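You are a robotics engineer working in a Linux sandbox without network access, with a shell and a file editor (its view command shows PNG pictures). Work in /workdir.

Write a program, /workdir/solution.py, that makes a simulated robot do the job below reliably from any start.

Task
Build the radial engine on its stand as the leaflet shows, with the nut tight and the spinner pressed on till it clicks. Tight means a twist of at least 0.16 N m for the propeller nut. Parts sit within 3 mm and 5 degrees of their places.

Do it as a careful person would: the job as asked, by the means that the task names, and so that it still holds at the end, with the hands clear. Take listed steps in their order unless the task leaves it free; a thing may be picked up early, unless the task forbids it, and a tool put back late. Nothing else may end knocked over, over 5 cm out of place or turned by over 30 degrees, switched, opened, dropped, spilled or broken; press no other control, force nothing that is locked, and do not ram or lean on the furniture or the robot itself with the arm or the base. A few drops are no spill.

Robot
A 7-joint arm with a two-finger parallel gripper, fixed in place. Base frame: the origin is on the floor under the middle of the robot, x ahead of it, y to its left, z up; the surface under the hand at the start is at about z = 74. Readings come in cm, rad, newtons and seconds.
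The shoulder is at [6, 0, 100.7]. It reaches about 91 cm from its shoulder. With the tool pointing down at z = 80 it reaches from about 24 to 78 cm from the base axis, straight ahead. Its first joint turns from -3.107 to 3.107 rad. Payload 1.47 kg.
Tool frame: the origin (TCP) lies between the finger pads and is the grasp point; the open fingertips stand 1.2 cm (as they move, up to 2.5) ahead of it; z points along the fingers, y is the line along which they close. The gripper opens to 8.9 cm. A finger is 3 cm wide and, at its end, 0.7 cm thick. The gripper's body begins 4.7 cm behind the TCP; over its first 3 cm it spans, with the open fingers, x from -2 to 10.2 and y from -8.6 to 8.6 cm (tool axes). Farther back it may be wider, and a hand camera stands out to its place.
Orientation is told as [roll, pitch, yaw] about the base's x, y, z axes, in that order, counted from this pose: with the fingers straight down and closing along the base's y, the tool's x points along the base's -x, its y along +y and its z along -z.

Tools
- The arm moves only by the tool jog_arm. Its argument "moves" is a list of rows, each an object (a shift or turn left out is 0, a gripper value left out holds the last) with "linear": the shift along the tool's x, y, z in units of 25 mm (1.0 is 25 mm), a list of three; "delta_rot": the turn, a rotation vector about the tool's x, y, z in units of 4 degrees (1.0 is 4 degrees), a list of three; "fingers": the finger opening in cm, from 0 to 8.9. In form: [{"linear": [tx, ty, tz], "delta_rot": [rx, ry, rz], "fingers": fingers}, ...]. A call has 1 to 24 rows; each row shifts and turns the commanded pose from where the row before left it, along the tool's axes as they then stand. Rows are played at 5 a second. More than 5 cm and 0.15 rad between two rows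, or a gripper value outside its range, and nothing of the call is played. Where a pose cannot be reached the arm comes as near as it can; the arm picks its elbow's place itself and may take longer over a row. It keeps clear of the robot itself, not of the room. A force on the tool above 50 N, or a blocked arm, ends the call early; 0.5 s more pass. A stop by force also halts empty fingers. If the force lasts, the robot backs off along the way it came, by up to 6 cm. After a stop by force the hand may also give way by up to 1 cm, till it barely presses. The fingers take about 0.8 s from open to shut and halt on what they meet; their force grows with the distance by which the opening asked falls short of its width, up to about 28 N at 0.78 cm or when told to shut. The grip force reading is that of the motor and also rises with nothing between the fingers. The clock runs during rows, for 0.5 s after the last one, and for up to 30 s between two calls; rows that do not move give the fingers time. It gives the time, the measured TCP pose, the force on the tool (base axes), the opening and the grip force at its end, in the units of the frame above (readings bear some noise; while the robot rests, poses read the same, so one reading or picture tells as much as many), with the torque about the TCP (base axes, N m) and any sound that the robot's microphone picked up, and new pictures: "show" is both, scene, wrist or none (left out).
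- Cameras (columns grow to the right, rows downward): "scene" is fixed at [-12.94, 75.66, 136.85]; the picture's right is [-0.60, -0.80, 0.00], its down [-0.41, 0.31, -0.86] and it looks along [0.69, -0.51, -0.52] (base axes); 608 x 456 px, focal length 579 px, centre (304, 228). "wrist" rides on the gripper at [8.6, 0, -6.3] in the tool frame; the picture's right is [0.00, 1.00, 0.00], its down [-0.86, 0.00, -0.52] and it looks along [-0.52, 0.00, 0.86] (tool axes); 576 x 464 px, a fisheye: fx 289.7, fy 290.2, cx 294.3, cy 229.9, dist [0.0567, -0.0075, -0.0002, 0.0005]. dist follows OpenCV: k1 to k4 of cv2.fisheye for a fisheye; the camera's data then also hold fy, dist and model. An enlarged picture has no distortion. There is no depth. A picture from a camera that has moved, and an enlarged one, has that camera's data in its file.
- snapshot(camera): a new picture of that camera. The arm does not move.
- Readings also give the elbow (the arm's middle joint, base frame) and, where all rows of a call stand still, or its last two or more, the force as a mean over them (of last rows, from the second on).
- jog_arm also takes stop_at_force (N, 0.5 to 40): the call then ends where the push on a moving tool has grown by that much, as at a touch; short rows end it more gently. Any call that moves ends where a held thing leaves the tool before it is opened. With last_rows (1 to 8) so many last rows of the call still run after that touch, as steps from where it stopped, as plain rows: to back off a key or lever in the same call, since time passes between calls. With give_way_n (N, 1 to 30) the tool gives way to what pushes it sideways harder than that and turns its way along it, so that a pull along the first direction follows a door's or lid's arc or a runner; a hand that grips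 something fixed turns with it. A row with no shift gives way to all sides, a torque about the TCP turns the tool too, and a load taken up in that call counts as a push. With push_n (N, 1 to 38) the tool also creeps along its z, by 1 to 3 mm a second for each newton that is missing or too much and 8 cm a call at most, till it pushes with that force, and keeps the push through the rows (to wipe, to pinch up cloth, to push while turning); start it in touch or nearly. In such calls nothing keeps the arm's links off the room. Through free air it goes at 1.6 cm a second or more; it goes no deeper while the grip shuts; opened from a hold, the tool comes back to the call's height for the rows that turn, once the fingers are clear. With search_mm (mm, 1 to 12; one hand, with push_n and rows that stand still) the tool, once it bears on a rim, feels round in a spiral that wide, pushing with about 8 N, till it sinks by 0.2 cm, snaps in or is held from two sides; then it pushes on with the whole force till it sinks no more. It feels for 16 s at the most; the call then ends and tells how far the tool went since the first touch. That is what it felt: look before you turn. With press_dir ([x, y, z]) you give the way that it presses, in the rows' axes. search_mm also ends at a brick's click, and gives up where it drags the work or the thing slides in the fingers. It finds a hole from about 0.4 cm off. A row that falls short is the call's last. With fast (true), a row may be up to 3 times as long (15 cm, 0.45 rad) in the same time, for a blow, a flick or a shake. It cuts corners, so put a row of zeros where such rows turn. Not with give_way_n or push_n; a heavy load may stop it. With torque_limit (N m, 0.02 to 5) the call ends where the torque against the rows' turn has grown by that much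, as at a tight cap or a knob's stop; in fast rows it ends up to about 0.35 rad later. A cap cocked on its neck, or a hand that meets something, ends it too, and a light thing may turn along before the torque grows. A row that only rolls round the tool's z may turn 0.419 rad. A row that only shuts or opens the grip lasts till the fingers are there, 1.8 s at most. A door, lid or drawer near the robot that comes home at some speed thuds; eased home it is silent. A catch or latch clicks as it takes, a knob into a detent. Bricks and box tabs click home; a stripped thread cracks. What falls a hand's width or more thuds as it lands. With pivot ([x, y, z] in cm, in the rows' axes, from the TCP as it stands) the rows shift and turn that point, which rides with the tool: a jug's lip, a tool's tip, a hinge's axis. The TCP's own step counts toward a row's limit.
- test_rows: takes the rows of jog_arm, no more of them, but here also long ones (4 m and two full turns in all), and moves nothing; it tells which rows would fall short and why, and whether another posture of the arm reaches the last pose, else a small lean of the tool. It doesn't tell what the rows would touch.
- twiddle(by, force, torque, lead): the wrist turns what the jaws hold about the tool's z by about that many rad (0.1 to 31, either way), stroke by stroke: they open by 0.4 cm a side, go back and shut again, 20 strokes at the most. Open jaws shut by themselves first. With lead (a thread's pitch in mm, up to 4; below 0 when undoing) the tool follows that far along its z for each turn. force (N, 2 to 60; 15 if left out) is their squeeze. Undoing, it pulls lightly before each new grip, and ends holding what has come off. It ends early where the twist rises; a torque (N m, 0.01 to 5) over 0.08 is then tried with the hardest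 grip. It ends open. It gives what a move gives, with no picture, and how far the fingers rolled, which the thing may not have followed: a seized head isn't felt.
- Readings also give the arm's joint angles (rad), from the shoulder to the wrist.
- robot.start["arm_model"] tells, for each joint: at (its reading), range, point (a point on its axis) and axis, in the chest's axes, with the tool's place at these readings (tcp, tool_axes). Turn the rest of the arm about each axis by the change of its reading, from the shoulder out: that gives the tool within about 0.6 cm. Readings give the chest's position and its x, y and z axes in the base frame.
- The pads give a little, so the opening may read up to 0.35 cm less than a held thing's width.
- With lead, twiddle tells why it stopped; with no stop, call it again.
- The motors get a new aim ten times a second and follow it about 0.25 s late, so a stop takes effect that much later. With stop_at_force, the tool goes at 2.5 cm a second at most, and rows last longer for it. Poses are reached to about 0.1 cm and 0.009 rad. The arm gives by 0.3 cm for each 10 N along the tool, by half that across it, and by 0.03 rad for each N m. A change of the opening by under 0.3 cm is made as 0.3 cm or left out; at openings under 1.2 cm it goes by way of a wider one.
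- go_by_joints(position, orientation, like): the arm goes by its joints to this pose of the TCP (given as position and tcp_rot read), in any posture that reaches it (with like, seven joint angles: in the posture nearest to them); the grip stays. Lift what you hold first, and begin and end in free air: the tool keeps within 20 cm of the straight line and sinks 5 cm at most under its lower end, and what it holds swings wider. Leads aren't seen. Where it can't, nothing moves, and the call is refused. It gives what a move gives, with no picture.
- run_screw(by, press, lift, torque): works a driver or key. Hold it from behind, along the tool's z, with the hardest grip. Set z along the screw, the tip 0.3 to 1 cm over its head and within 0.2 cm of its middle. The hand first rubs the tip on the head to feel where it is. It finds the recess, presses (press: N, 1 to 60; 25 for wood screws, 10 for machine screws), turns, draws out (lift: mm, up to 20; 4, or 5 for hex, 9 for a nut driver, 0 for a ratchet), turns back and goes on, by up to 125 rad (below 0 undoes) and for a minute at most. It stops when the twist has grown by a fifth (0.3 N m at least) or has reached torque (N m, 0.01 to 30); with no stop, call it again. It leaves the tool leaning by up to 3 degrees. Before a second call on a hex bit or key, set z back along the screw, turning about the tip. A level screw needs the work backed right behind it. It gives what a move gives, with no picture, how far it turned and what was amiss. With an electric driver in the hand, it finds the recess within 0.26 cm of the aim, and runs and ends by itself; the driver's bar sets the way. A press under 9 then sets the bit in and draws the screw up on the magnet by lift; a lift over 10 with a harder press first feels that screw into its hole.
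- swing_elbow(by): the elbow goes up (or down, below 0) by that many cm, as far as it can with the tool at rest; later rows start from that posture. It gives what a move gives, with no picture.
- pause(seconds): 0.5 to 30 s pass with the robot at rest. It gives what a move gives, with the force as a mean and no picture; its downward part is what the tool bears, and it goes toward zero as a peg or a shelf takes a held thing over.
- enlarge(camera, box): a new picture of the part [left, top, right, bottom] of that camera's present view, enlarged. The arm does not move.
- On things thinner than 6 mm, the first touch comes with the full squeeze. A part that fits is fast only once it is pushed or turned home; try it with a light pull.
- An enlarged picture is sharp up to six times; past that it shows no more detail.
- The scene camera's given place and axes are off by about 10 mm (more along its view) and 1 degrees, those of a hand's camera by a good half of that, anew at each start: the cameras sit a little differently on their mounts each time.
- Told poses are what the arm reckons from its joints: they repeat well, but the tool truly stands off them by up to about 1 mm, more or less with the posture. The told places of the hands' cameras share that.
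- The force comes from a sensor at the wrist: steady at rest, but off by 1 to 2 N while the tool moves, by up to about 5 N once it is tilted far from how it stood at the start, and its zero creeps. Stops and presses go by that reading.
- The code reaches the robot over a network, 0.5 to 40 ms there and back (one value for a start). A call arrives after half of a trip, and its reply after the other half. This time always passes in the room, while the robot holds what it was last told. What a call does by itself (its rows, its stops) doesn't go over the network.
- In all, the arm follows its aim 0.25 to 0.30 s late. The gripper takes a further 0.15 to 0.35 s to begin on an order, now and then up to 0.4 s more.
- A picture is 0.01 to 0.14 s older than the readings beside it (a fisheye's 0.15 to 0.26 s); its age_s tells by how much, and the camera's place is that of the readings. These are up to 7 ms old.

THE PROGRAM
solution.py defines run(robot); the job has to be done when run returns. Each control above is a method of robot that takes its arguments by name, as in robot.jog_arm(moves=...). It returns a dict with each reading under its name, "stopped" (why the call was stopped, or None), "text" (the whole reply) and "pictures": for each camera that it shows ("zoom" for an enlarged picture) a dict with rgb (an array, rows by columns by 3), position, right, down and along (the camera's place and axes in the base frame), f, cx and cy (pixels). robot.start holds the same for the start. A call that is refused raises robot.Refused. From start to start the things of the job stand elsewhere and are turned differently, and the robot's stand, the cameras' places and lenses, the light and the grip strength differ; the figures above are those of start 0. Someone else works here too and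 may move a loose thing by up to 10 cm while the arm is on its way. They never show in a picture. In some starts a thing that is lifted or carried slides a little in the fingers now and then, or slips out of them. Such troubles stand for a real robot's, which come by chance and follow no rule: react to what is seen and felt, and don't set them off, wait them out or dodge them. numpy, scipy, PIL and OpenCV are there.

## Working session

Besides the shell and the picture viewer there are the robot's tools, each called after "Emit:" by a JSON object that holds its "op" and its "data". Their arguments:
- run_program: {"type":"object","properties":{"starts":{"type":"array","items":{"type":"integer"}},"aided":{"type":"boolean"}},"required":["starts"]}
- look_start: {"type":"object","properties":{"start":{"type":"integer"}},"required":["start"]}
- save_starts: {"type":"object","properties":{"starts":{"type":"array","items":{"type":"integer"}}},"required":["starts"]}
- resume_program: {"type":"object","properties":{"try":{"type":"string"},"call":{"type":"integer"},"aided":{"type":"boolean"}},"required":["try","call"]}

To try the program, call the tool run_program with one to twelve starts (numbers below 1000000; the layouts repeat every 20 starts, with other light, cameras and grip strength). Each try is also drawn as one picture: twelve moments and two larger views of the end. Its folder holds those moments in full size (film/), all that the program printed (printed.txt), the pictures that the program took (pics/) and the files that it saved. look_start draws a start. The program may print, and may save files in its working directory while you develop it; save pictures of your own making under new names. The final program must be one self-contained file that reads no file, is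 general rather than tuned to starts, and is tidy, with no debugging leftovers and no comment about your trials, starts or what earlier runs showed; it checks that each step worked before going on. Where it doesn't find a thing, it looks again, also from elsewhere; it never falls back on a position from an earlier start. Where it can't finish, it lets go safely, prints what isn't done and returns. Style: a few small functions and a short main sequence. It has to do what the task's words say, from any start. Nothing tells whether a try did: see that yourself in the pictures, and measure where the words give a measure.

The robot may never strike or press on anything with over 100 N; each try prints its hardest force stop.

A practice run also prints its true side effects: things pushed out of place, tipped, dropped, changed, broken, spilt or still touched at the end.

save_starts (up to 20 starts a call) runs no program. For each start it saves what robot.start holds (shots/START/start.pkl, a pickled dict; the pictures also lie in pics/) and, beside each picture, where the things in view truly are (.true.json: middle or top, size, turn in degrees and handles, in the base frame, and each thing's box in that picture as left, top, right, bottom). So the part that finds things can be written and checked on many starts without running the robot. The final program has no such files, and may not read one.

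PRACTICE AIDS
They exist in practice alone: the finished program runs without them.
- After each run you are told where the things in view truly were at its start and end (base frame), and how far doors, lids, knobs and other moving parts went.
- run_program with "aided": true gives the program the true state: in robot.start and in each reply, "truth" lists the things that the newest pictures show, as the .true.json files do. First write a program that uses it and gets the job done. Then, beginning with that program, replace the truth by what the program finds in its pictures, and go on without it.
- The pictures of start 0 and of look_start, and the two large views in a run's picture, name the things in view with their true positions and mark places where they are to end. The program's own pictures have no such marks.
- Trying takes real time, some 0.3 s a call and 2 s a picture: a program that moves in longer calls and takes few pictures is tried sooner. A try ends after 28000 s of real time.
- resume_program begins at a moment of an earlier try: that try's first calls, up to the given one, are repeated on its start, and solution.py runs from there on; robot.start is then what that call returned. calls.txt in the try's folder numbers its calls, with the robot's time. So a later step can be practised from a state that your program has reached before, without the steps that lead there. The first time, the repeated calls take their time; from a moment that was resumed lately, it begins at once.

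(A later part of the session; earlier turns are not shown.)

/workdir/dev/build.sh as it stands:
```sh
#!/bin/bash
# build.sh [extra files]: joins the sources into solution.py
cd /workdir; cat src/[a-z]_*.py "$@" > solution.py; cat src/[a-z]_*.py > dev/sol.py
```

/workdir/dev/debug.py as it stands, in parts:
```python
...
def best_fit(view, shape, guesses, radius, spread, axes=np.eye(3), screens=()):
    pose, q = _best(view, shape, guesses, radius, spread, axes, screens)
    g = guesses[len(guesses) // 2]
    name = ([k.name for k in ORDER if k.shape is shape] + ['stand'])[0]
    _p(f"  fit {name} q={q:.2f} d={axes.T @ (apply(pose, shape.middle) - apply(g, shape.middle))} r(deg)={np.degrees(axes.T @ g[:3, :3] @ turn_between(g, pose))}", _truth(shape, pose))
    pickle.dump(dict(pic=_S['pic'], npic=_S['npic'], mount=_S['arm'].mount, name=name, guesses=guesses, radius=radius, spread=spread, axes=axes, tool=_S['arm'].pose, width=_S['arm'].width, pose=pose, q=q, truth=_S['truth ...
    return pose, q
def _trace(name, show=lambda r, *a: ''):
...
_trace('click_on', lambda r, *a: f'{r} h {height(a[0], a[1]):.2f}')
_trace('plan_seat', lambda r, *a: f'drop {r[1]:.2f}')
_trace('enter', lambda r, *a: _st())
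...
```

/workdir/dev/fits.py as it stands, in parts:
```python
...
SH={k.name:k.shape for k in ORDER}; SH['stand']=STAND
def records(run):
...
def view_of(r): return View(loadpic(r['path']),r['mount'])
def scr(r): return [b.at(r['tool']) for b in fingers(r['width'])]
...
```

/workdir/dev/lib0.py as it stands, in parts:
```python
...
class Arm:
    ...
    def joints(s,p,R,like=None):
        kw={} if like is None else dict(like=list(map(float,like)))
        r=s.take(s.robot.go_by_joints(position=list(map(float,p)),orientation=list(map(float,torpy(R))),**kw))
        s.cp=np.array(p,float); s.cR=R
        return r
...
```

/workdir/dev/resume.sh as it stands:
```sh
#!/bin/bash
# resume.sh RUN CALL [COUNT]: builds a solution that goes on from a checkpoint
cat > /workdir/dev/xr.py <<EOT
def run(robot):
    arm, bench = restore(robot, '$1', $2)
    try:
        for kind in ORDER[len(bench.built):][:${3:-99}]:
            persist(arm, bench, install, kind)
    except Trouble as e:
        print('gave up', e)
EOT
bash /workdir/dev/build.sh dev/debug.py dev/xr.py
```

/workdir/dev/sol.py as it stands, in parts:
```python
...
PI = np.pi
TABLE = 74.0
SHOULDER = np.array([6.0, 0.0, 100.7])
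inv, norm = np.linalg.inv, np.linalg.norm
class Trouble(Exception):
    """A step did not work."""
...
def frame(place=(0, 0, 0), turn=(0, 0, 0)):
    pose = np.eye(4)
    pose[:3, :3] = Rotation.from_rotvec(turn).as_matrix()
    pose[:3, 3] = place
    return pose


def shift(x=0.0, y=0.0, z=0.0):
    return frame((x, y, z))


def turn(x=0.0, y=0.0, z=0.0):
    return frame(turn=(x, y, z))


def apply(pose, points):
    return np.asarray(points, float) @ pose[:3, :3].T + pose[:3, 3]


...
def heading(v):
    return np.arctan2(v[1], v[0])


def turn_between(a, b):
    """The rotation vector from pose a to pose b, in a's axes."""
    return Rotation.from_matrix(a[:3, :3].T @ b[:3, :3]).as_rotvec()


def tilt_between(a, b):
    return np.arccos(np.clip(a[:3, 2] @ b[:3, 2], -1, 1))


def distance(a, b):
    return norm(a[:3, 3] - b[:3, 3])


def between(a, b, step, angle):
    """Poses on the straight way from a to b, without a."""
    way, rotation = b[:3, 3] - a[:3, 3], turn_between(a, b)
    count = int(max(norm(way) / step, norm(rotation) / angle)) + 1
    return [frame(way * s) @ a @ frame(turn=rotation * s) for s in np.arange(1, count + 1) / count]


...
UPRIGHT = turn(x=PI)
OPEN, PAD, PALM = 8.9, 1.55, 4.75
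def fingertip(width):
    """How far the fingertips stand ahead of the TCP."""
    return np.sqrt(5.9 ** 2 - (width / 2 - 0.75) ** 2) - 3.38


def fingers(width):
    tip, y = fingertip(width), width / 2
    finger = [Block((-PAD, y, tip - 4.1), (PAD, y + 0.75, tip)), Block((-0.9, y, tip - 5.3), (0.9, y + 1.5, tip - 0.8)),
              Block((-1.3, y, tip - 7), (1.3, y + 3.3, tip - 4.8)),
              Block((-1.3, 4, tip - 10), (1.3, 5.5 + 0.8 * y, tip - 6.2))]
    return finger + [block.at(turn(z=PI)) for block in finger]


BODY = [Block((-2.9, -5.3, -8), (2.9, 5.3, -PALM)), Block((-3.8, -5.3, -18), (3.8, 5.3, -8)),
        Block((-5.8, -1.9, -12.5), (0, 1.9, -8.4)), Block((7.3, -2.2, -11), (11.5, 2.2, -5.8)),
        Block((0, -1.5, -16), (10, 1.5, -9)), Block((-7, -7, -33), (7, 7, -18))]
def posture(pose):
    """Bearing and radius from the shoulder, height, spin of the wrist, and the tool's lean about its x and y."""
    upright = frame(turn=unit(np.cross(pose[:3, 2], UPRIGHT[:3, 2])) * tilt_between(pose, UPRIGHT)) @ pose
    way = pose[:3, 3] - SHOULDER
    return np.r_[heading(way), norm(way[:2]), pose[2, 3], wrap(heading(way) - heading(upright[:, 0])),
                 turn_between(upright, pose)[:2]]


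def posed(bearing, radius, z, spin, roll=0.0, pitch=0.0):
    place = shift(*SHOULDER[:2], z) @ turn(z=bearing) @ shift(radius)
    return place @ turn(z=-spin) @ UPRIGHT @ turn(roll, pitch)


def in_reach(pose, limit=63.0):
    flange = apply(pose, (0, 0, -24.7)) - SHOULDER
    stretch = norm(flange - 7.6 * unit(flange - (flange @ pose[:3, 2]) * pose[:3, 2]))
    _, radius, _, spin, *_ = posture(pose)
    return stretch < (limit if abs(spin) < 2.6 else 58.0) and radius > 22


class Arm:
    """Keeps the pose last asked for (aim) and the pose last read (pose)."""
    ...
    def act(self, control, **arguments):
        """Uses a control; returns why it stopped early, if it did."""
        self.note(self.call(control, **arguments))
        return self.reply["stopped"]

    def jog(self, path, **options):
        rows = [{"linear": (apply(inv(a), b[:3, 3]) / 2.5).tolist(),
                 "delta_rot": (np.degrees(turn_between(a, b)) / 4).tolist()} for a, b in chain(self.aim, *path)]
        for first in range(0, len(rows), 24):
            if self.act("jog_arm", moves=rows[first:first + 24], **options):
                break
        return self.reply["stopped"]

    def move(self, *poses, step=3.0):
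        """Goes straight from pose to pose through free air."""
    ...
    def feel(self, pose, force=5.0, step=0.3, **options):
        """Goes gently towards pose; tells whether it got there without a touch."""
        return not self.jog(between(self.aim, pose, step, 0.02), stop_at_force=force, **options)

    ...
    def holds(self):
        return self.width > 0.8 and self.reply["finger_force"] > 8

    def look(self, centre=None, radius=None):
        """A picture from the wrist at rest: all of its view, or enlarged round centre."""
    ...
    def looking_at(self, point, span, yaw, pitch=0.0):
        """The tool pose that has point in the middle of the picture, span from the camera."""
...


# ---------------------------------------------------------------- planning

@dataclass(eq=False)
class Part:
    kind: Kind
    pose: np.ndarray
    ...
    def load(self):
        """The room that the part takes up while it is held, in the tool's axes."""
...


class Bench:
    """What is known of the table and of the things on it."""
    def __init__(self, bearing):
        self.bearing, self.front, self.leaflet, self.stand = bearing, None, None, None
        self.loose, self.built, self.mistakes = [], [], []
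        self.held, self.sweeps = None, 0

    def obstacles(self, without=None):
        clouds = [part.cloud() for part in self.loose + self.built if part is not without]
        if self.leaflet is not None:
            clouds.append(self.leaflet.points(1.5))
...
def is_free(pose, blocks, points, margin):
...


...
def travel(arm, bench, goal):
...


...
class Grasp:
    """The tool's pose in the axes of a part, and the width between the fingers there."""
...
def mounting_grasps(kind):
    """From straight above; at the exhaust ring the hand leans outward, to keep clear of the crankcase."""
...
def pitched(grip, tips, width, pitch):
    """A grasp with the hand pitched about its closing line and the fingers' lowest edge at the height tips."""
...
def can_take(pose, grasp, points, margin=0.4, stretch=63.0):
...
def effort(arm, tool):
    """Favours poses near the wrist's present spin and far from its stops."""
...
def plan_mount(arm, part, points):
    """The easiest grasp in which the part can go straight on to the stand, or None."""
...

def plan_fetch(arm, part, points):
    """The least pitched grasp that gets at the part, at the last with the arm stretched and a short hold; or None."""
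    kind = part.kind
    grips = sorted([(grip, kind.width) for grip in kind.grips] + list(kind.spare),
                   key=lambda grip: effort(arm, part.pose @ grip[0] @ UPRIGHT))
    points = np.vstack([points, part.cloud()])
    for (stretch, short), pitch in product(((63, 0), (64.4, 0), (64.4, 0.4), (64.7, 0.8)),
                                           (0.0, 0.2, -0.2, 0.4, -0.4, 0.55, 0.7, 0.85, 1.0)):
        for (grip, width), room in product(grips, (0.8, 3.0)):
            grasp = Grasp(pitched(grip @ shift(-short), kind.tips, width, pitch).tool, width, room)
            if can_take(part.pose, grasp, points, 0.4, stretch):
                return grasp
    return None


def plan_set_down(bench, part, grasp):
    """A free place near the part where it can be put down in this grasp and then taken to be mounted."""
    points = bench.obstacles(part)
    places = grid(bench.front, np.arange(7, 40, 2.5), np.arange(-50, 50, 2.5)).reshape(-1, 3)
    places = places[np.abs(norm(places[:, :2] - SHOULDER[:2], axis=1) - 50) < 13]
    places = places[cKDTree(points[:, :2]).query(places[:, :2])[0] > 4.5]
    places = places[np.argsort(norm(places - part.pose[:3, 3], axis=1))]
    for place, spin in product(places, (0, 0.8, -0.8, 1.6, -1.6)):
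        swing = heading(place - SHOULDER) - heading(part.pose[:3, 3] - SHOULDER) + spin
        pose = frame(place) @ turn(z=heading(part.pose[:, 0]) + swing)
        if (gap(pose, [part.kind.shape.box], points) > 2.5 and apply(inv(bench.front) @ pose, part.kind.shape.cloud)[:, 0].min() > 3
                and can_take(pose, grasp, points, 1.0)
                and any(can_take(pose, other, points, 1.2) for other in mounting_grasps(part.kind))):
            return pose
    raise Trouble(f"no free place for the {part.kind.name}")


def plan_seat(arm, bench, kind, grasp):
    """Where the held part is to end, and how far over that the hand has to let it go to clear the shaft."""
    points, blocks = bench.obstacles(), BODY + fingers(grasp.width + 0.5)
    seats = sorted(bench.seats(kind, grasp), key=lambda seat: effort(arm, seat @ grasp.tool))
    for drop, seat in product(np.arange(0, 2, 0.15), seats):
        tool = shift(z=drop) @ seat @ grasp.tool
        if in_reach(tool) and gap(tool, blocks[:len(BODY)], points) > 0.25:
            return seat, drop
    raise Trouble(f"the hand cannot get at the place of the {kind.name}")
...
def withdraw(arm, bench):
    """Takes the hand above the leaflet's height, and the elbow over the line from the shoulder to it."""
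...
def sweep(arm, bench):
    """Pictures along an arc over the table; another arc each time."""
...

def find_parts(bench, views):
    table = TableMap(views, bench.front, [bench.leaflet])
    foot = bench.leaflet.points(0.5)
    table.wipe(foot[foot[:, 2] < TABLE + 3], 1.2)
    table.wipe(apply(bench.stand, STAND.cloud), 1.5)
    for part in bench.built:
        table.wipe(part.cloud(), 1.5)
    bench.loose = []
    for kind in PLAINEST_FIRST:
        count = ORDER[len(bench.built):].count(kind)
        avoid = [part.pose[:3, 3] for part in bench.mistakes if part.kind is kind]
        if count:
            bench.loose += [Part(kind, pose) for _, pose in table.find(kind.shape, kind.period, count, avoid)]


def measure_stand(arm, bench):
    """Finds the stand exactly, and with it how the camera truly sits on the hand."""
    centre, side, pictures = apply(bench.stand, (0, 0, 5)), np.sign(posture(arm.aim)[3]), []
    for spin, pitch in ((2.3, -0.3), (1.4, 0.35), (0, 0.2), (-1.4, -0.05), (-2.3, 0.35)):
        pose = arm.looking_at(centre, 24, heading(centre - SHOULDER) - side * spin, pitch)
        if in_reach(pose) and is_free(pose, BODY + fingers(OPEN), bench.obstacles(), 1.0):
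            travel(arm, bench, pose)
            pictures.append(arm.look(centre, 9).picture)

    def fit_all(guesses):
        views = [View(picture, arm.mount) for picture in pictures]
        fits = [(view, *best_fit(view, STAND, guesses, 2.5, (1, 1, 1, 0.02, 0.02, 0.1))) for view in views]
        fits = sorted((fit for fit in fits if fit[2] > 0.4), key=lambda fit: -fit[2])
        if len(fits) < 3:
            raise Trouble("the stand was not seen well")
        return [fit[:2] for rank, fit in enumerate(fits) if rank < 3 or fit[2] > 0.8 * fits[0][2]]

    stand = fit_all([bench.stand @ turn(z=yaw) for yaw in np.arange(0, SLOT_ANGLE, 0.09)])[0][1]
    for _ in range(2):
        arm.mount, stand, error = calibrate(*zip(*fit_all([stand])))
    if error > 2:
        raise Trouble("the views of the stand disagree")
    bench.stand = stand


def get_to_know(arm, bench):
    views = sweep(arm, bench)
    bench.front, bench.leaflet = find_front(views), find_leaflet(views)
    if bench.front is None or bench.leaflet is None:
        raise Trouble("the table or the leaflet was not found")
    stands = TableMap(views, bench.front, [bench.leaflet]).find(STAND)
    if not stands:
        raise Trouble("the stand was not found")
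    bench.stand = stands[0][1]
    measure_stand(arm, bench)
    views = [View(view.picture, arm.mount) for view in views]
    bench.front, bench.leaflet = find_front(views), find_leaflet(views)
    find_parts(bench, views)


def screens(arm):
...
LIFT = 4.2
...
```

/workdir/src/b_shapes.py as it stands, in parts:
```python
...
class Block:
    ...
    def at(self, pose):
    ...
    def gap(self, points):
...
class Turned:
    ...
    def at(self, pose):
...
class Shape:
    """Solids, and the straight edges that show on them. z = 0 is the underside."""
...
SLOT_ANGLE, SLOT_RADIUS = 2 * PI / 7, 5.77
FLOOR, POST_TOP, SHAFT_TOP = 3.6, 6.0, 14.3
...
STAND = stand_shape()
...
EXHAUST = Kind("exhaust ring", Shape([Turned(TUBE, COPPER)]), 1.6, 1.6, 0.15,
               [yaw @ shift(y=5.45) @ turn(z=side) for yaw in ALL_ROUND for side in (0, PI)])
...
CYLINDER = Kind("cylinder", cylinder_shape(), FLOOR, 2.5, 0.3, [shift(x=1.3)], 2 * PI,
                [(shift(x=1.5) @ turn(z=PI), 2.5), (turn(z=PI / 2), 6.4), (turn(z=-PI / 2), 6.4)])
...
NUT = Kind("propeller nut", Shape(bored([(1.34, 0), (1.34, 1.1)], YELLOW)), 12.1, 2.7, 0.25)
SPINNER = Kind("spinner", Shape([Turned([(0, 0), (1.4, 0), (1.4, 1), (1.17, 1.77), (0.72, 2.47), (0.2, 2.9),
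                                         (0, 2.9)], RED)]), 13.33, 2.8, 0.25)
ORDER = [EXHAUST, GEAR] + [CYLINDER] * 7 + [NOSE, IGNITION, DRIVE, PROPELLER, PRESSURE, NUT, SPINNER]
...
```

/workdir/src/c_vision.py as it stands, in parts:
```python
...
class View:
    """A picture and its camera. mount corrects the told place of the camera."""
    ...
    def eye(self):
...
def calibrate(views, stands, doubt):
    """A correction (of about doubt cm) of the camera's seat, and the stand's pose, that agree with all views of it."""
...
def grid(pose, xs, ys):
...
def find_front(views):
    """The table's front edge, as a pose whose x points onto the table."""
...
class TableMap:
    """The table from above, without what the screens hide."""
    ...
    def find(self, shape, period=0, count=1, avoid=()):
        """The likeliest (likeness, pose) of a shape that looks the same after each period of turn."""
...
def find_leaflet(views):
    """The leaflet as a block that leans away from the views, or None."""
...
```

```bash
cd /workdir && python - <<'E'
def sub(p, old, new):
    s=open(p).read(); assert s.count(old)==1,(p,old,s.count(old)); open(p,'w').write(s.replace(old,new))
def cut(p, a, b, new):
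    s=open(p).read(); i=s.index(a); j=s.index(b,i) if b else len(s); open(p,'w').write(s[:i]+new+s[j:])
B,C,D,P,J=('src/'+n+'.py' for n in ('b_shapes','c_vision','d_arm','e_plan','f_job'))
sub(P,'''        self.held, self.sweeps = None, 0

    def obstacles(self, without=None):
        clouds = [part.cloud() for part in self.loose + self.built if part is not without]
''','''        self.held, self.placed, self.sweeps = None, None, 0

    def mounted(self):
        """The parts on the stand, with the one that has been let go there but is not yet checked."""
        return self.built + [self.placed] * (self.placed is not None)

    def engine(self):
        """The stand and what is built on it, as one shape."""
        members = [(STAND, shift())] + [(part.kind.shape, inv(self.stand) @ part.pose) for part in self.built]
        return Shape([solid.at(pose) for shape, pose in members for solid in shape.solids],
                     np.vstack([apply(pose, shape.ends) for shape, pose in members]), STAND.step)

    def move_stand(self, pose):
        for part in self.mounted():
            part.pose = pose @ inv(self.stand) @ part.pose
        self.stand = pose

    def obstacles(self, without=None):
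        clouds = [part.cloud() for part in self.loose + self.mounted() if part is not without]
''')
cut(P,"def plan_fetch",None,'''def plan_fetch(arm, part, points):
    """The least pitched grasp that gets at the part, if need be askew or with the arm stretched; or None."""
    kind = part.kind
    grips = sorted([(grip, kind.width) for grip in kind.grips] + list(kind.spare),
                   key=lambda grip: effort(arm, part.pose @ grip[0] @ UPRIGHT))
    points = np.vstack([points, part.cloud()])
    for (stretch, short), skew, pitch in product(((63, 0), (64.4, 0), (64.4, 0.4), (64.7, 0.8)),
                                                 (0, 0.2, -0.2, 0.4, -0.4)[:5 if kind is CYLINDER else 1],
                                                 (0.0, 0.2, -0.2, 0.4, -0.4, 0.55, 0.7, 0.85, 1.0)):
        for (grip, width), room in product(grips, (0.8, 1.4, 3.0)):
            grasp = Grasp(pitched(grip @ turn(z=skew) @ shift(-short), kind.tips, width, pitch).tool, width, room)
            if can_take(part.pose, grasp, points, 0.5, stretch):
                return grasp
    return None


def plan_grasp(arm, bench, part):
    """A grasp (or None), and whether the part can be mounted in it."""
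    points = bench.obstacles(part)
    grasp = plan_mount(arm, part, points)
    return grasp or plan_fetch(arm, part, points), grasp is not None


def plan_lift(bench, part):
    """Poses that lift the held part off the table, by a way aside where something overhangs it."""
    tool, points = part.pose @ part.grasp.tool, bench.obstacles()
    above = points[points[:, 2] > part.cloud()[:, 2].max() + 0.5]
    for reach, angle in product(np.arange(0, 8, 1.5), np.arange(12) * PI / 6):
        aside = shift(reach * np.cos(angle), reach * np.sin(angle), 0.8) @ tool
        if (all(gap(shift(z=z) @ aside, part.load(), above) > 0.7 for z in np.arange(6))
                and (not reach or in_reach(shift(z=LIFT) @ aside) and all(
                    gap(pose, BODY + fingers(part.grasp.width) + part.load(), points) > 0.2
                    for pose in between(shift(z=0.8) @ tool, aside, 1, 1)))):
            return shift(z=0.8) @ tool, aside, shift(z=LIFT - 0.8) @ aside
    return shift(z=0.8) @ tool, shift(z=LIFT) @ tool


def plan_set_down(bench, part, grasp):
    """A free place near the part where it can be put down in this grasp and then taken to be mounted."""
    points = bench.obstacles(part)
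    shadows = cKDTree(points[:, :2])
    places = grid(bench.front, np.arange(7, 40, 2.5), np.arange(-50, 50, 2.5)).reshape(-1, 3)
    places = places[np.abs(norm(places[:, :2] - SHOULDER[:2], axis=1) - 50) < 13]
    places = places[shadows.query(places[:, :2])[0] > 4.5]
    places = places[np.argsort(norm(places - part.pose[:3, 3], axis=1))]
    for place, spin in product(places, (0, 0.8, -0.8, 1.6, -1.6, 2.4, -2.4)):
        swing = heading(place - SHOULDER) - heading(part.pose[:3, 3] - SHOULDER) + spin
        pose = frame(place) @ turn(z=heading(part.pose[:, 0]) + swing)
        cloud = apply(pose, part.kind.shape.cloud)
        if (shadows.query(cloud[:, :2])[0].min() > 2.5 and apply(inv(bench.front), cloud)[:, 0].min() > 3
                and can_take(pose, grasp, points, 1.0)
                and any(can_take(pose, other, points, 1.2) for other in mounting_grasps(part.kind))):
            return pose
    raise Trouble(f"no free place for the {part.kind.name}")


def drop_height(bench, tool):
    """How far over this pose the hand has to let go, so that its body clears the shaft."""
    points = bench.obstacles()
    return next((z for z in np.arange(0, 2, 0.15) if gap(shift(z=z) @ tool, BODY, points) > 0.25), np.inf)


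def plan_seat(arm, bench, part):
    """Where the held part is to end."""
    grasp = part.grasp
    seats = [seat for seat in bench.seats(part.kind, grasp) if in_reach(seat @ grasp.tool)]
    if not seats:
        raise Trouble(f"the hand cannot get at the place of the {part.kind.name}")
    return min(seats, key=lambda seat: effort(arm, seat @ grasp.tool) + 20 * drop_height(bench, seat @ grasp.tool))


''')
sub(P,"# ---------------------------------------------------------------- planning\n","# ---------------------------------------------------------------- planning\n\nLIFT = 4.2\n\n")

cut(J,"def measure_stand",None,'''def measure_stand(arm, bench):
    """Finds the stand exactly and, while it is bare, how the camera truly sits on the hand."""
    centre, side, pictures = apply(bench.stand, (0, 0, 5)), np.sign(posture(arm.aim)[3]), []
    for spin, pitch in ((2.3, -0.3), (1.4, 0.35), (0, 0.2), (-1.4, -0.05), (-2.3, 0.35)):
        pose = arm.looking_at(centre, 24, heading(centre - SHOULDER) - side * spin, pitch)
        if in_reach(pose) and is_free(pose, BODY + fingers(arm.width), bench.obstacles(), 1.0):
            travel(arm, bench, pose)
            pictures.append(arm.look(centre, 9).picture)
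    engine = bench.engine()

    def fit_all(guesses):
        views = [View(picture, arm.mount) for picture in pictures]
        fits = [(view, *best_fit(view, engine, guesses, 2.5, (1, 1, 1, 0.02, 0.02, 0.1))) for view in views]
        fits = sorted((fit for fit in fits if fit[2] > 0.35), key=lambda fit: -fit[2])
        if len(fits) < 3:
            raise Trouble("the stand was not seen well")
        return [fit[:2] for rank, fit in enumerate(fits) if rank < 3 or fit[2] > 0.8 * fits[0][2]]

    stand = fit_all([bench.stand @ turn(z=yaw) for yaw in np.arange(-5, 5) * SLOT_ANGLE / 10])[0][1]
    for _ in range(2):
        correction, stand, error = calibrate(*zip(*fit_all([stand])), 0.001 if bench.mounted() else 0.5)
        arm.mount = arm.mount @ correction
    if error > 3:
        raise Trouble("the views of the stand disagree")
    bench.move_stand(stand)


def take_stock(arm, bench):
    """Finds the table, the leaflet, the stand and the loose parts."""
    views = sweep(arm, bench)
    if not bench.mounted():
        find_furniture(bench, views)
        stands = TableMap(views, bench.front, [bench.leaflet]).find(STAND)
        if not stands:
            raise Trouble("the stand was not found")
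        bench.stand = stands[0][1]
    measure_stand(arm, bench)
    views = [View(view.picture, arm.mount) for view in views]
    if not bench.mounted():
        find_furniture(bench, views)
    find_parts(bench, views)


def fit_part(arm, kind, guesses, radius, spread, axes=np.eye(3)):
    """Looks at a part that is expected near the middle one of the guesses; returns its pose and the fit's quality."""
    shape = kind.shape
    view = arm.look(apply(guesses[len(guesses) // 2], shape.middle), min(shape.box.high[0], 7) + np.max(radius) + 0.5)
    return best_fit(view, shape, guesses, radius, spread, axes, [block.at(arm.pose) for block in fingers(arm.width)])


def yawed(part, span):
    """The part's pose, turned in fine steps by up to span."""
    steps = int(span * part.kind.shape.box.high[0] / 0.3) if part.kind.period else 0
    return [part.pose @ turn(z=span * k / max(steps, 1)) for k in range(-steps, steps + 1)]


def measure_loose(arm, bench, part):
    """Puts the pose of a part that lies on the table right."""
    pose, quality = fit_part(arm, part.kind, yawed(part, 0.8), 2.0, (0.5, 0.5, 0, 0, 0, 0.2 * bool(part.kind.period)))
    if quality < 0.4:
        bench.mistakes.append(part)
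        raise Trouble(f"no {part.kind.name} where it was expected")
    part.pose = pose


def measure_held(arm, part):
    """Puts the grasp right: the part may have slid or swung between the pads, and the ring may have rolled."""
    kind, pads = part.kind, arm.pose @ shift(z=fingertip(arm.width) - 0.7)
    rolls = np.linspace(-0.24, 0.24, 9) if kind is EXHAUST else [0]
    guesses = [pads @ turn(roll, swing) @ inv(pads) @ arm.pose @ inv(part.grasp.tool)
               for roll, swing in product(rolls, np.linspace(-0.6, 0.6, 25))]
    spread = 0.3, 0.1, 0.3, 0.01 + 0.05 * (kind is EXHAUST), 0.15, 0.03 * bool(kind.period)
    pose, quality = fit_part(arm, kind, guesses, (1.2, 0.25), spread, arm.pose[:3, :3])
    if quality < 0.45 or not arm.holds():
        raise Trouble(f"the {kind.name} is not in the hand as it should be")
    part.grasp = Grasp(inv(pose) @ arm.pose, part.grasp.width)


def measure_placed(arm, part):
    """The pose of a part that has been let go on the stand, and the fit's quality."""
    return fit_part(arm, part.kind, yawed(part, 0.3), 1.0, (0.2, 0.2, 0.2, 0.03, 0.03, 0.03 * bool(part.kind.period)))


# ---------------------------------------------------------------- handling

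def approach(arm, bench, part):
    """Comes over the part and measures it; returns a grasp, and whether it serves for mounting."""
    for attempt in range(4):
        grasp, direct = plan_grasp(arm, bench, part)
        if grasp is None:
            break
        hover = part.pose @ grasp.tool @ shift(z=-8)
        if attempt and distance(hover, arm.aim) < 2.5 and norm(turn_between(hover, arm.aim)) < 0.3:
            arm.move(hover)
            return grasp, direct
        arm.grip(grasp.opening)
        travel(arm, bench, hover)
        measure_loose(arm, bench, part)
    raise Trouble(f"the hand cannot get at the {part.kind.name}")


def take(arm, bench, part, grasp):
    tool = part.pose @ grasp.tool
    arm.grip(grasp.opening)
    arm.move(tool @ shift(z=-4.5), step=2)
    if not arm.feel(tool, 6, 0.45):
        raise Trouble(f"the fingers met something on the way to the {part.kind.name}")
    arm.grip(0)
    if arm.width < grasp.width - 0.55:
        raise Trouble(f"the {part.kind.name} was missed")
    bench.loose.remove(part)
    bench.held, part.grasp = part, grasp


def let_go(arm, bench, room):
    """Opens the fingers by room on each side and draws them off."""
    arm.grip(arm.width + 2 * room)
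    bench.held = None
    arm.move(arm.aim @ shift(z=-3), step=1)


def set_down(arm, bench, part, place):
    tool = place @ part.grasp.tool
    travel(arm, bench, shift(z=LIFT) @ tool)
    arm.feel(shift(z=-0.1) @ tool, 4)
    if arm.pose[2, 3] > tool[2, 3] + 1.5 or not arm.holds():
        raise Trouble(f"the {part.kind.name} could not be put down")
    let_go(arm, bench, 0.8)
    part.pose = place
    bench.loose.append(part)
    arm.move(tool @ shift(z=-8))


def pick(arm, bench, kind):
    """Takes a part of that kind in a grasp for mounting, if need be by way of a better place on the table."""
    parts = sorted((part for part in bench.loose if part.kind is kind), key=lambda part: distance(part.pose, bench.stand))
    part = next((part for part in parts if plan_grasp(arm, bench, part)[0]), None)
    if part is None:
        raise Trouble(f"no {kind.name} within reach")
    for _ in range(3):
        grasp, direct = approach(arm, bench, part)
        place = None if direct else plan_set_down(bench, part, grasp)
        take(arm, bench, part, grasp)
        arm.move(*plan_lift(bench, part), step=1)
        if direct:
            return part
        set_down(arm, bench, part, place)
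    raise Trouble(f"the {kind.name} cannot be taken from above")


def clear_hand(arm, bench):
    """Puts down what the hand holds, and gets the hand into free air."""
    part = bench.held
    if part is None or not arm.holds():
        with suppress(Trouble):
            let_go(arm, bench, 0.4)
        arm.feel(arm.aim @ shift(z=-5), 15, 0.5)
        return
    if distance(arm.pose, bench.stand @ shift(z=10)) < 14:
        arm.feel(shift(z=max(0, TABLE + SHAFT_TOP + 4 - arm.pose[2, 3])) @ arm.aim, 15)
    now = arm.pose @ inv(part.grasp.tool)
    part.pose = shift(*now[:2, 3], TABLE) @ turn(z=heading(now[:, 0]))
    set_down(arm, bench, part, plan_set_down(bench, part, part.grasp))


# ---------------------------------------------------------------- mounting

THREAD_PITCH_MM, TWIST = 1.25, 0.25


def height(arm, part):
    """How far the held part is above part.pose."""
    return (arm.pose @ inv(part.grasp.tool))[2, 3] - part.pose[2, 3]


def sink(arm, part, goal, step=0.15, aside=(0, 0)):
    """Lowers the held part to the height goal, giving way sideways where it rubs; tells whether it got there."""
    options, stalls = {}, 0
    while stalls < 3:
        before = height(arm, part)
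        if before < goal + 0.12 or arm.feel(shift(*aside, goal - before) @ arm.aim, 5.5, step, **options):
            return True
        if not arm.holds():
            raise Trouble(f"the {part.kind.name} slipped out")
        options, aside, stalls = {"give_way_n": 1}, (0, 0), stalls + (before - height(arm, part) < 0.03)
    return height(arm, part) < goal + 0.3


def enter(arm, bench, part, aside):
    """Brings the held part over its place, and a little way on to the shaft or into the slot."""
    def over(height, nudge=(0, 0)):
        return shift(*np.add(aside, nudge), height) @ part.pose @ part.grasp.tool

    rim, planned = (POST_TOP if part.kind is CYLINDER else SHAFT_TOP) - part.kind.seat, part.pose @ part.grasp.tool
    travel(arm, bench, over(rim + 1.5))
    for nudge in [(0, 0)] * 2 + [(0.15 * np.cos(a), 0.15 * np.sin(a)) for a in np.arange(6) * 2.4]:
        measure_held(arm, part)
        tool = part.pose @ part.grasp.tool
        if tilt_between(tool, planned) > 0.15 or drop_height(bench, tool) > drop_height(bench, planned) + 0.4:
            raise Trouble(f"the {part.kind.name} has slid in the fingers")
        arm.move(over(rim + 0.8, nudge))
        arm.move(over(rim + 0.3, nudge))
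        if click_on(arm, part) if part.kind is SPINNER else sink(arm, part, rim - 0.9):
            return
        arm.move(shift(z=rim + 0.5 - height(arm, part)) @ arm.aim, over(rim + 1.5), step=0.5)
    raise Trouble(f"the {part.kind.name} does not go in")


def lower(arm, bench, part, aside):
    """Takes the held part down until it bears on its seat, or as far as the shaft lets the hand go."""
    drop = drop_height(bench, part.pose @ part.grasp.tool)
    if not (sink(arm, part, drop + 2, 0.5) and sink(arm, part, drop + 0.4, 0.3, aside) and sink(arm, part, drop + 0.1)):
        raise Trouble(f"the {part.kind.name} sticks")
    if not drop and arm.feel(shift(z=-0.6 - height(arm, part)) @ arm.aim, 4, 0.1):
        raise Trouble(f"the {part.kind.name} finds no seat")


def click_on(arm, part):
    """Presses the spinner on; tells whether it clicked and went home."""
    arm.feel(shift(z=-height(arm, part)) @ arm.aim, 4, 0.15)
    for force in (15, 20, 26):
        arm.jog([arm.aim] * 8, push_n=force)
        if "heard:" in arm.reply["text"]:
            return height(arm, part) < 0.3
    return False


def mount(arm, bench, part):
    """Puts the held part in its place, the nut on its thread, and draws the hand off."""
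    kind = part.kind
    part.pose = plan_seat(arm, bench, part)
    outward = -2 * (part.pose @ part.grasp.tool)[:2, 2] * (kind is EXHAUST)
    enter(arm, bench, part, outward)
    if kind is NUT:
        arm.feel(part.pose @ part.grasp.tool, 5, 0.15)
        tighten(arm, bench, part)
    elif kind is not SPINNER:
        lower(arm, bench, part, -outward)
    bench.placed = part
    let_go(arm, bench, 0.25)
    arm.move(shift(z=5 if kind is CYLINDER else max(3, TABLE + SHAFT_TOP + 4 - arm.aim[2, 3])) @ arm.aim)
    arm.grip(OPEN)


def tighten(arm, bench, part):
    """Screws the nut down until it bears with the twist."""
    for _ in range(8):
        stopped = arm.act("twiddle", by=14, lead=THREAD_PITCH_MM, torque=TWIST)
        bench.held = None
        above = measure_placed(arm, Part(NUT, shift(z=height(arm, part)) @ part.pose))[0][2, 3] - part.pose[2, 3]
        if stopped and "torque asked" in stopped and above < 0.2:
            return
        tool = shift(z=above) @ part.pose @ mounting_grasps(NUT)[0].tool
        tool = posed(*posture(tool)[:3], 0.5)
        arm.move(shift(z=0.6) @ tool)
        arm.move(tool)
        part.grasp = Grasp(inv(shift(z=above) @ part.pose) @ tool, NUT.width)
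    raise Trouble("the nut does not get tight")


def inspect(arm, bench, part):
    """Checks that the part sits right, in doubt from more sides; if it does not, the hand takes it back."""
    middle, fits = apply(part.pose, part.kind.shape.middle), []
    for spin in (None, 1.2, -1.2):
        if spin or distance(arm.aim, part.pose) > 18:
            travel(arm, bench, arm.looking_at(middle, 20, heading(middle - SHOULDER) - (spin or 0), 0.2))
        pose, quality = measure_placed(arm, part)
        if quality > 0.5 and distance(pose, part.pose) < 0.28 and norm(turn_between(pose, part.pose)) < 0.075:
            return
        fits.append((pose, quality))
    part.pose, quality = max(fits, key=lambda fit: fit[1])
    bench.placed = None
    if quality > 0.45:
        bench.loose.append(part)
        arm.grip(part.grasp.width + 1)
        travel(arm, bench, part.pose @ part.grasp.tool @ shift(z=-10))
        take(arm, bench, part, Grasp(part.grasp.tool, part.grasp.width, 0.4))
    raise Trouble(f"the {part.kind.name} does not sit right")


def install(arm, bench, kind):
    if abs(arm.joints[0] - posture(arm.aim)[0]) > 0.8:
        withdraw(arm, bench)
    if bench.placed is None:
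        mount(arm, bench, pick(arm, bench, kind))
    inspect(arm, bench, bench.placed)
    bench.built, bench.placed = bench.mounted(), None


def persist(arm, bench, kind):
    """Installs a part; after trouble it empties the hand, takes stock anew and tries again."""
    for attempt in range(8):
        try:
            if attempt:
                clear_hand(arm, bench)
            if attempt or not bench.built:
                take_stock(arm, bench)
            return install(arm, bench, kind)
        except Trouble as trouble:
            print(f"Trouble: {trouble}")
    raise Trouble("too many tries")


def run(robot):
    arm = Arm(robot)
    scene = View(robot.start["pictures"]["scene"])
    sight = scene.pose[:3, 2]
    bench = Bench(heading(scene.eye + sight * (TABLE - scene.eye[2]) / sight[2] - SHOULDER))
    try:
        for kind in ORDER:
            persist(arm, bench, kind)
        print("The engine is built.")
    except Trouble:
        print("Not mounted:", ", ".join(kind.name for kind in ORDER[len(bench.built):]))
        with suppress(Trouble):
            clear_hand(arm, bench)
    with suppress(Trouble):
        withdraw(arm, bench)
''')
sub(J,"def find_parts(bench, views):",'''def find_furniture(bench, views):
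    front, leaflet = find_front(views), find_leaflet(views)
    if front is None or leaflet is None:
        raise Trouble("the table or the leaflet was not found")
    bench.front, bench.leaflet = front, leaflet


def find_parts(bench, views):''')
sub(J,"    for part in bench.built:\n        table.wipe","    for part in bench.mounted():\n        table.wipe")
sub(J,"ORDER[len(bench.built):].count(kind)","ORDER[len(bench.mounted()):].count(kind)")
sub('dev/debug.py',"_trace('plan_seat', lambda r, *a: f'drop {r[1]:.2f}')","_trace('plan_lift', lambda r, *a: f'aside {distance(r[0], r[1]) * (len(r) > 2):.1f} {len(r)}')\n_trace('lower', lambda r, *a: f'h {height(a[0], a[2]):.2f}')\n_trace('take_stock')")
sub('dev/resume.sh',"persist(arm, bench, install, kind)","persist(arm, bench, kind)")
E
bash dev/build.sh; cd dev; cat > t9.py <<'E'
from fits import *
import time
for run in [f'021_start{k}' for k in (3,6,11)]:
    for i,r in enumerate(records(run)):
        if r['name']!='exhaust ring' or len(r['guesses'])!=25: continue
        sh=SH[r['name']]; g=r['guesses'][12]; pads=r['tool']@shift(z=fingertip(r['width'])-0.7)
        G=[pads@turn(a,b)@inv(pads)@g for a,b in product(np.linspace(-.24,.24,9),np.linspace(-.6,.6,25))]
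        t=time.time(); pose,q=best_fit(view_of(r),sh,G,(1.2,.25),(.3,.1,.3,.06,.15,0),r['axes'],scr(r))
        T=[t for t in r['truth'] if r['name'] in t['name']][0]
        print(run,r['pic'],f"{r['q']:.2f}->{q:.2f}",apply(pose,sh.middle)-T['centre'],'tilt',np.degrees(tilt_between(pose,np.eye(4))).round(1),T['tilt'],np.degrees(turn_between(inv(pose)@r['tool'],inv(g)@r['tool'])),f'{time.time()-t:.1f}s')
E
python t9.py; python t7.py | grep -v stretch
```

```text
021_start3 48 0.72->0.65 [ 0.07 -0.11  0.16] tilt 1.0 0 [-0.37  1.04 -0.  ] 0.8s
021_start6 48 0.41->0.67 [0.07 0.12 0.15] tilt 6.2 6 [ 5.95  0.94 -0.06] 0.8s
021_start11 48 0.46->0.68 [0.12 0.02 0.12] tilt 3.4 4 [ 3.53  0.47 -0.01] 0.8s
(6.4, array([ 0.53, 83.59, 76.78,  0.33, -0.  ,  0.85]))
(2.5, array([ 0.51, 80.71, 77.24, -0.3 ,  0.  ,  0.55]))
```

```bash
cd /workdir && python - <<'E'
def sub(p, old, new):
    s=open(p).read(); assert s.count(old)==1,(p,old,s.count(old)); open(p,'w').write(s.replace(old,new))
J='src/f_job.py'
sub(J,"arm.looking_at(middle, 20,","arm.looking_at(middle, 26,")
sub(J,'''        above = measure_placed(arm, Part(NUT, shift(z=height(arm, part)) @ part.pose))[0][2, 3] - part.pose[2, 3]
''','''        pose, quality = measure_placed(arm, Part(NUT, shift(z=height(arm, part)) @ part.pose))
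        above = pose[2, 3] - part.pose[2, 3]
        if quality < 0.4:
            raise Trouble("the nut is not on its thread")
''')
E
bash dev/build.sh dev/debug.py; python -c "import ast;ast.parse(open('solution.py').read())"; python -m pyflakes solution.py 2>/dev/null | head
```

```text
(no output)
```

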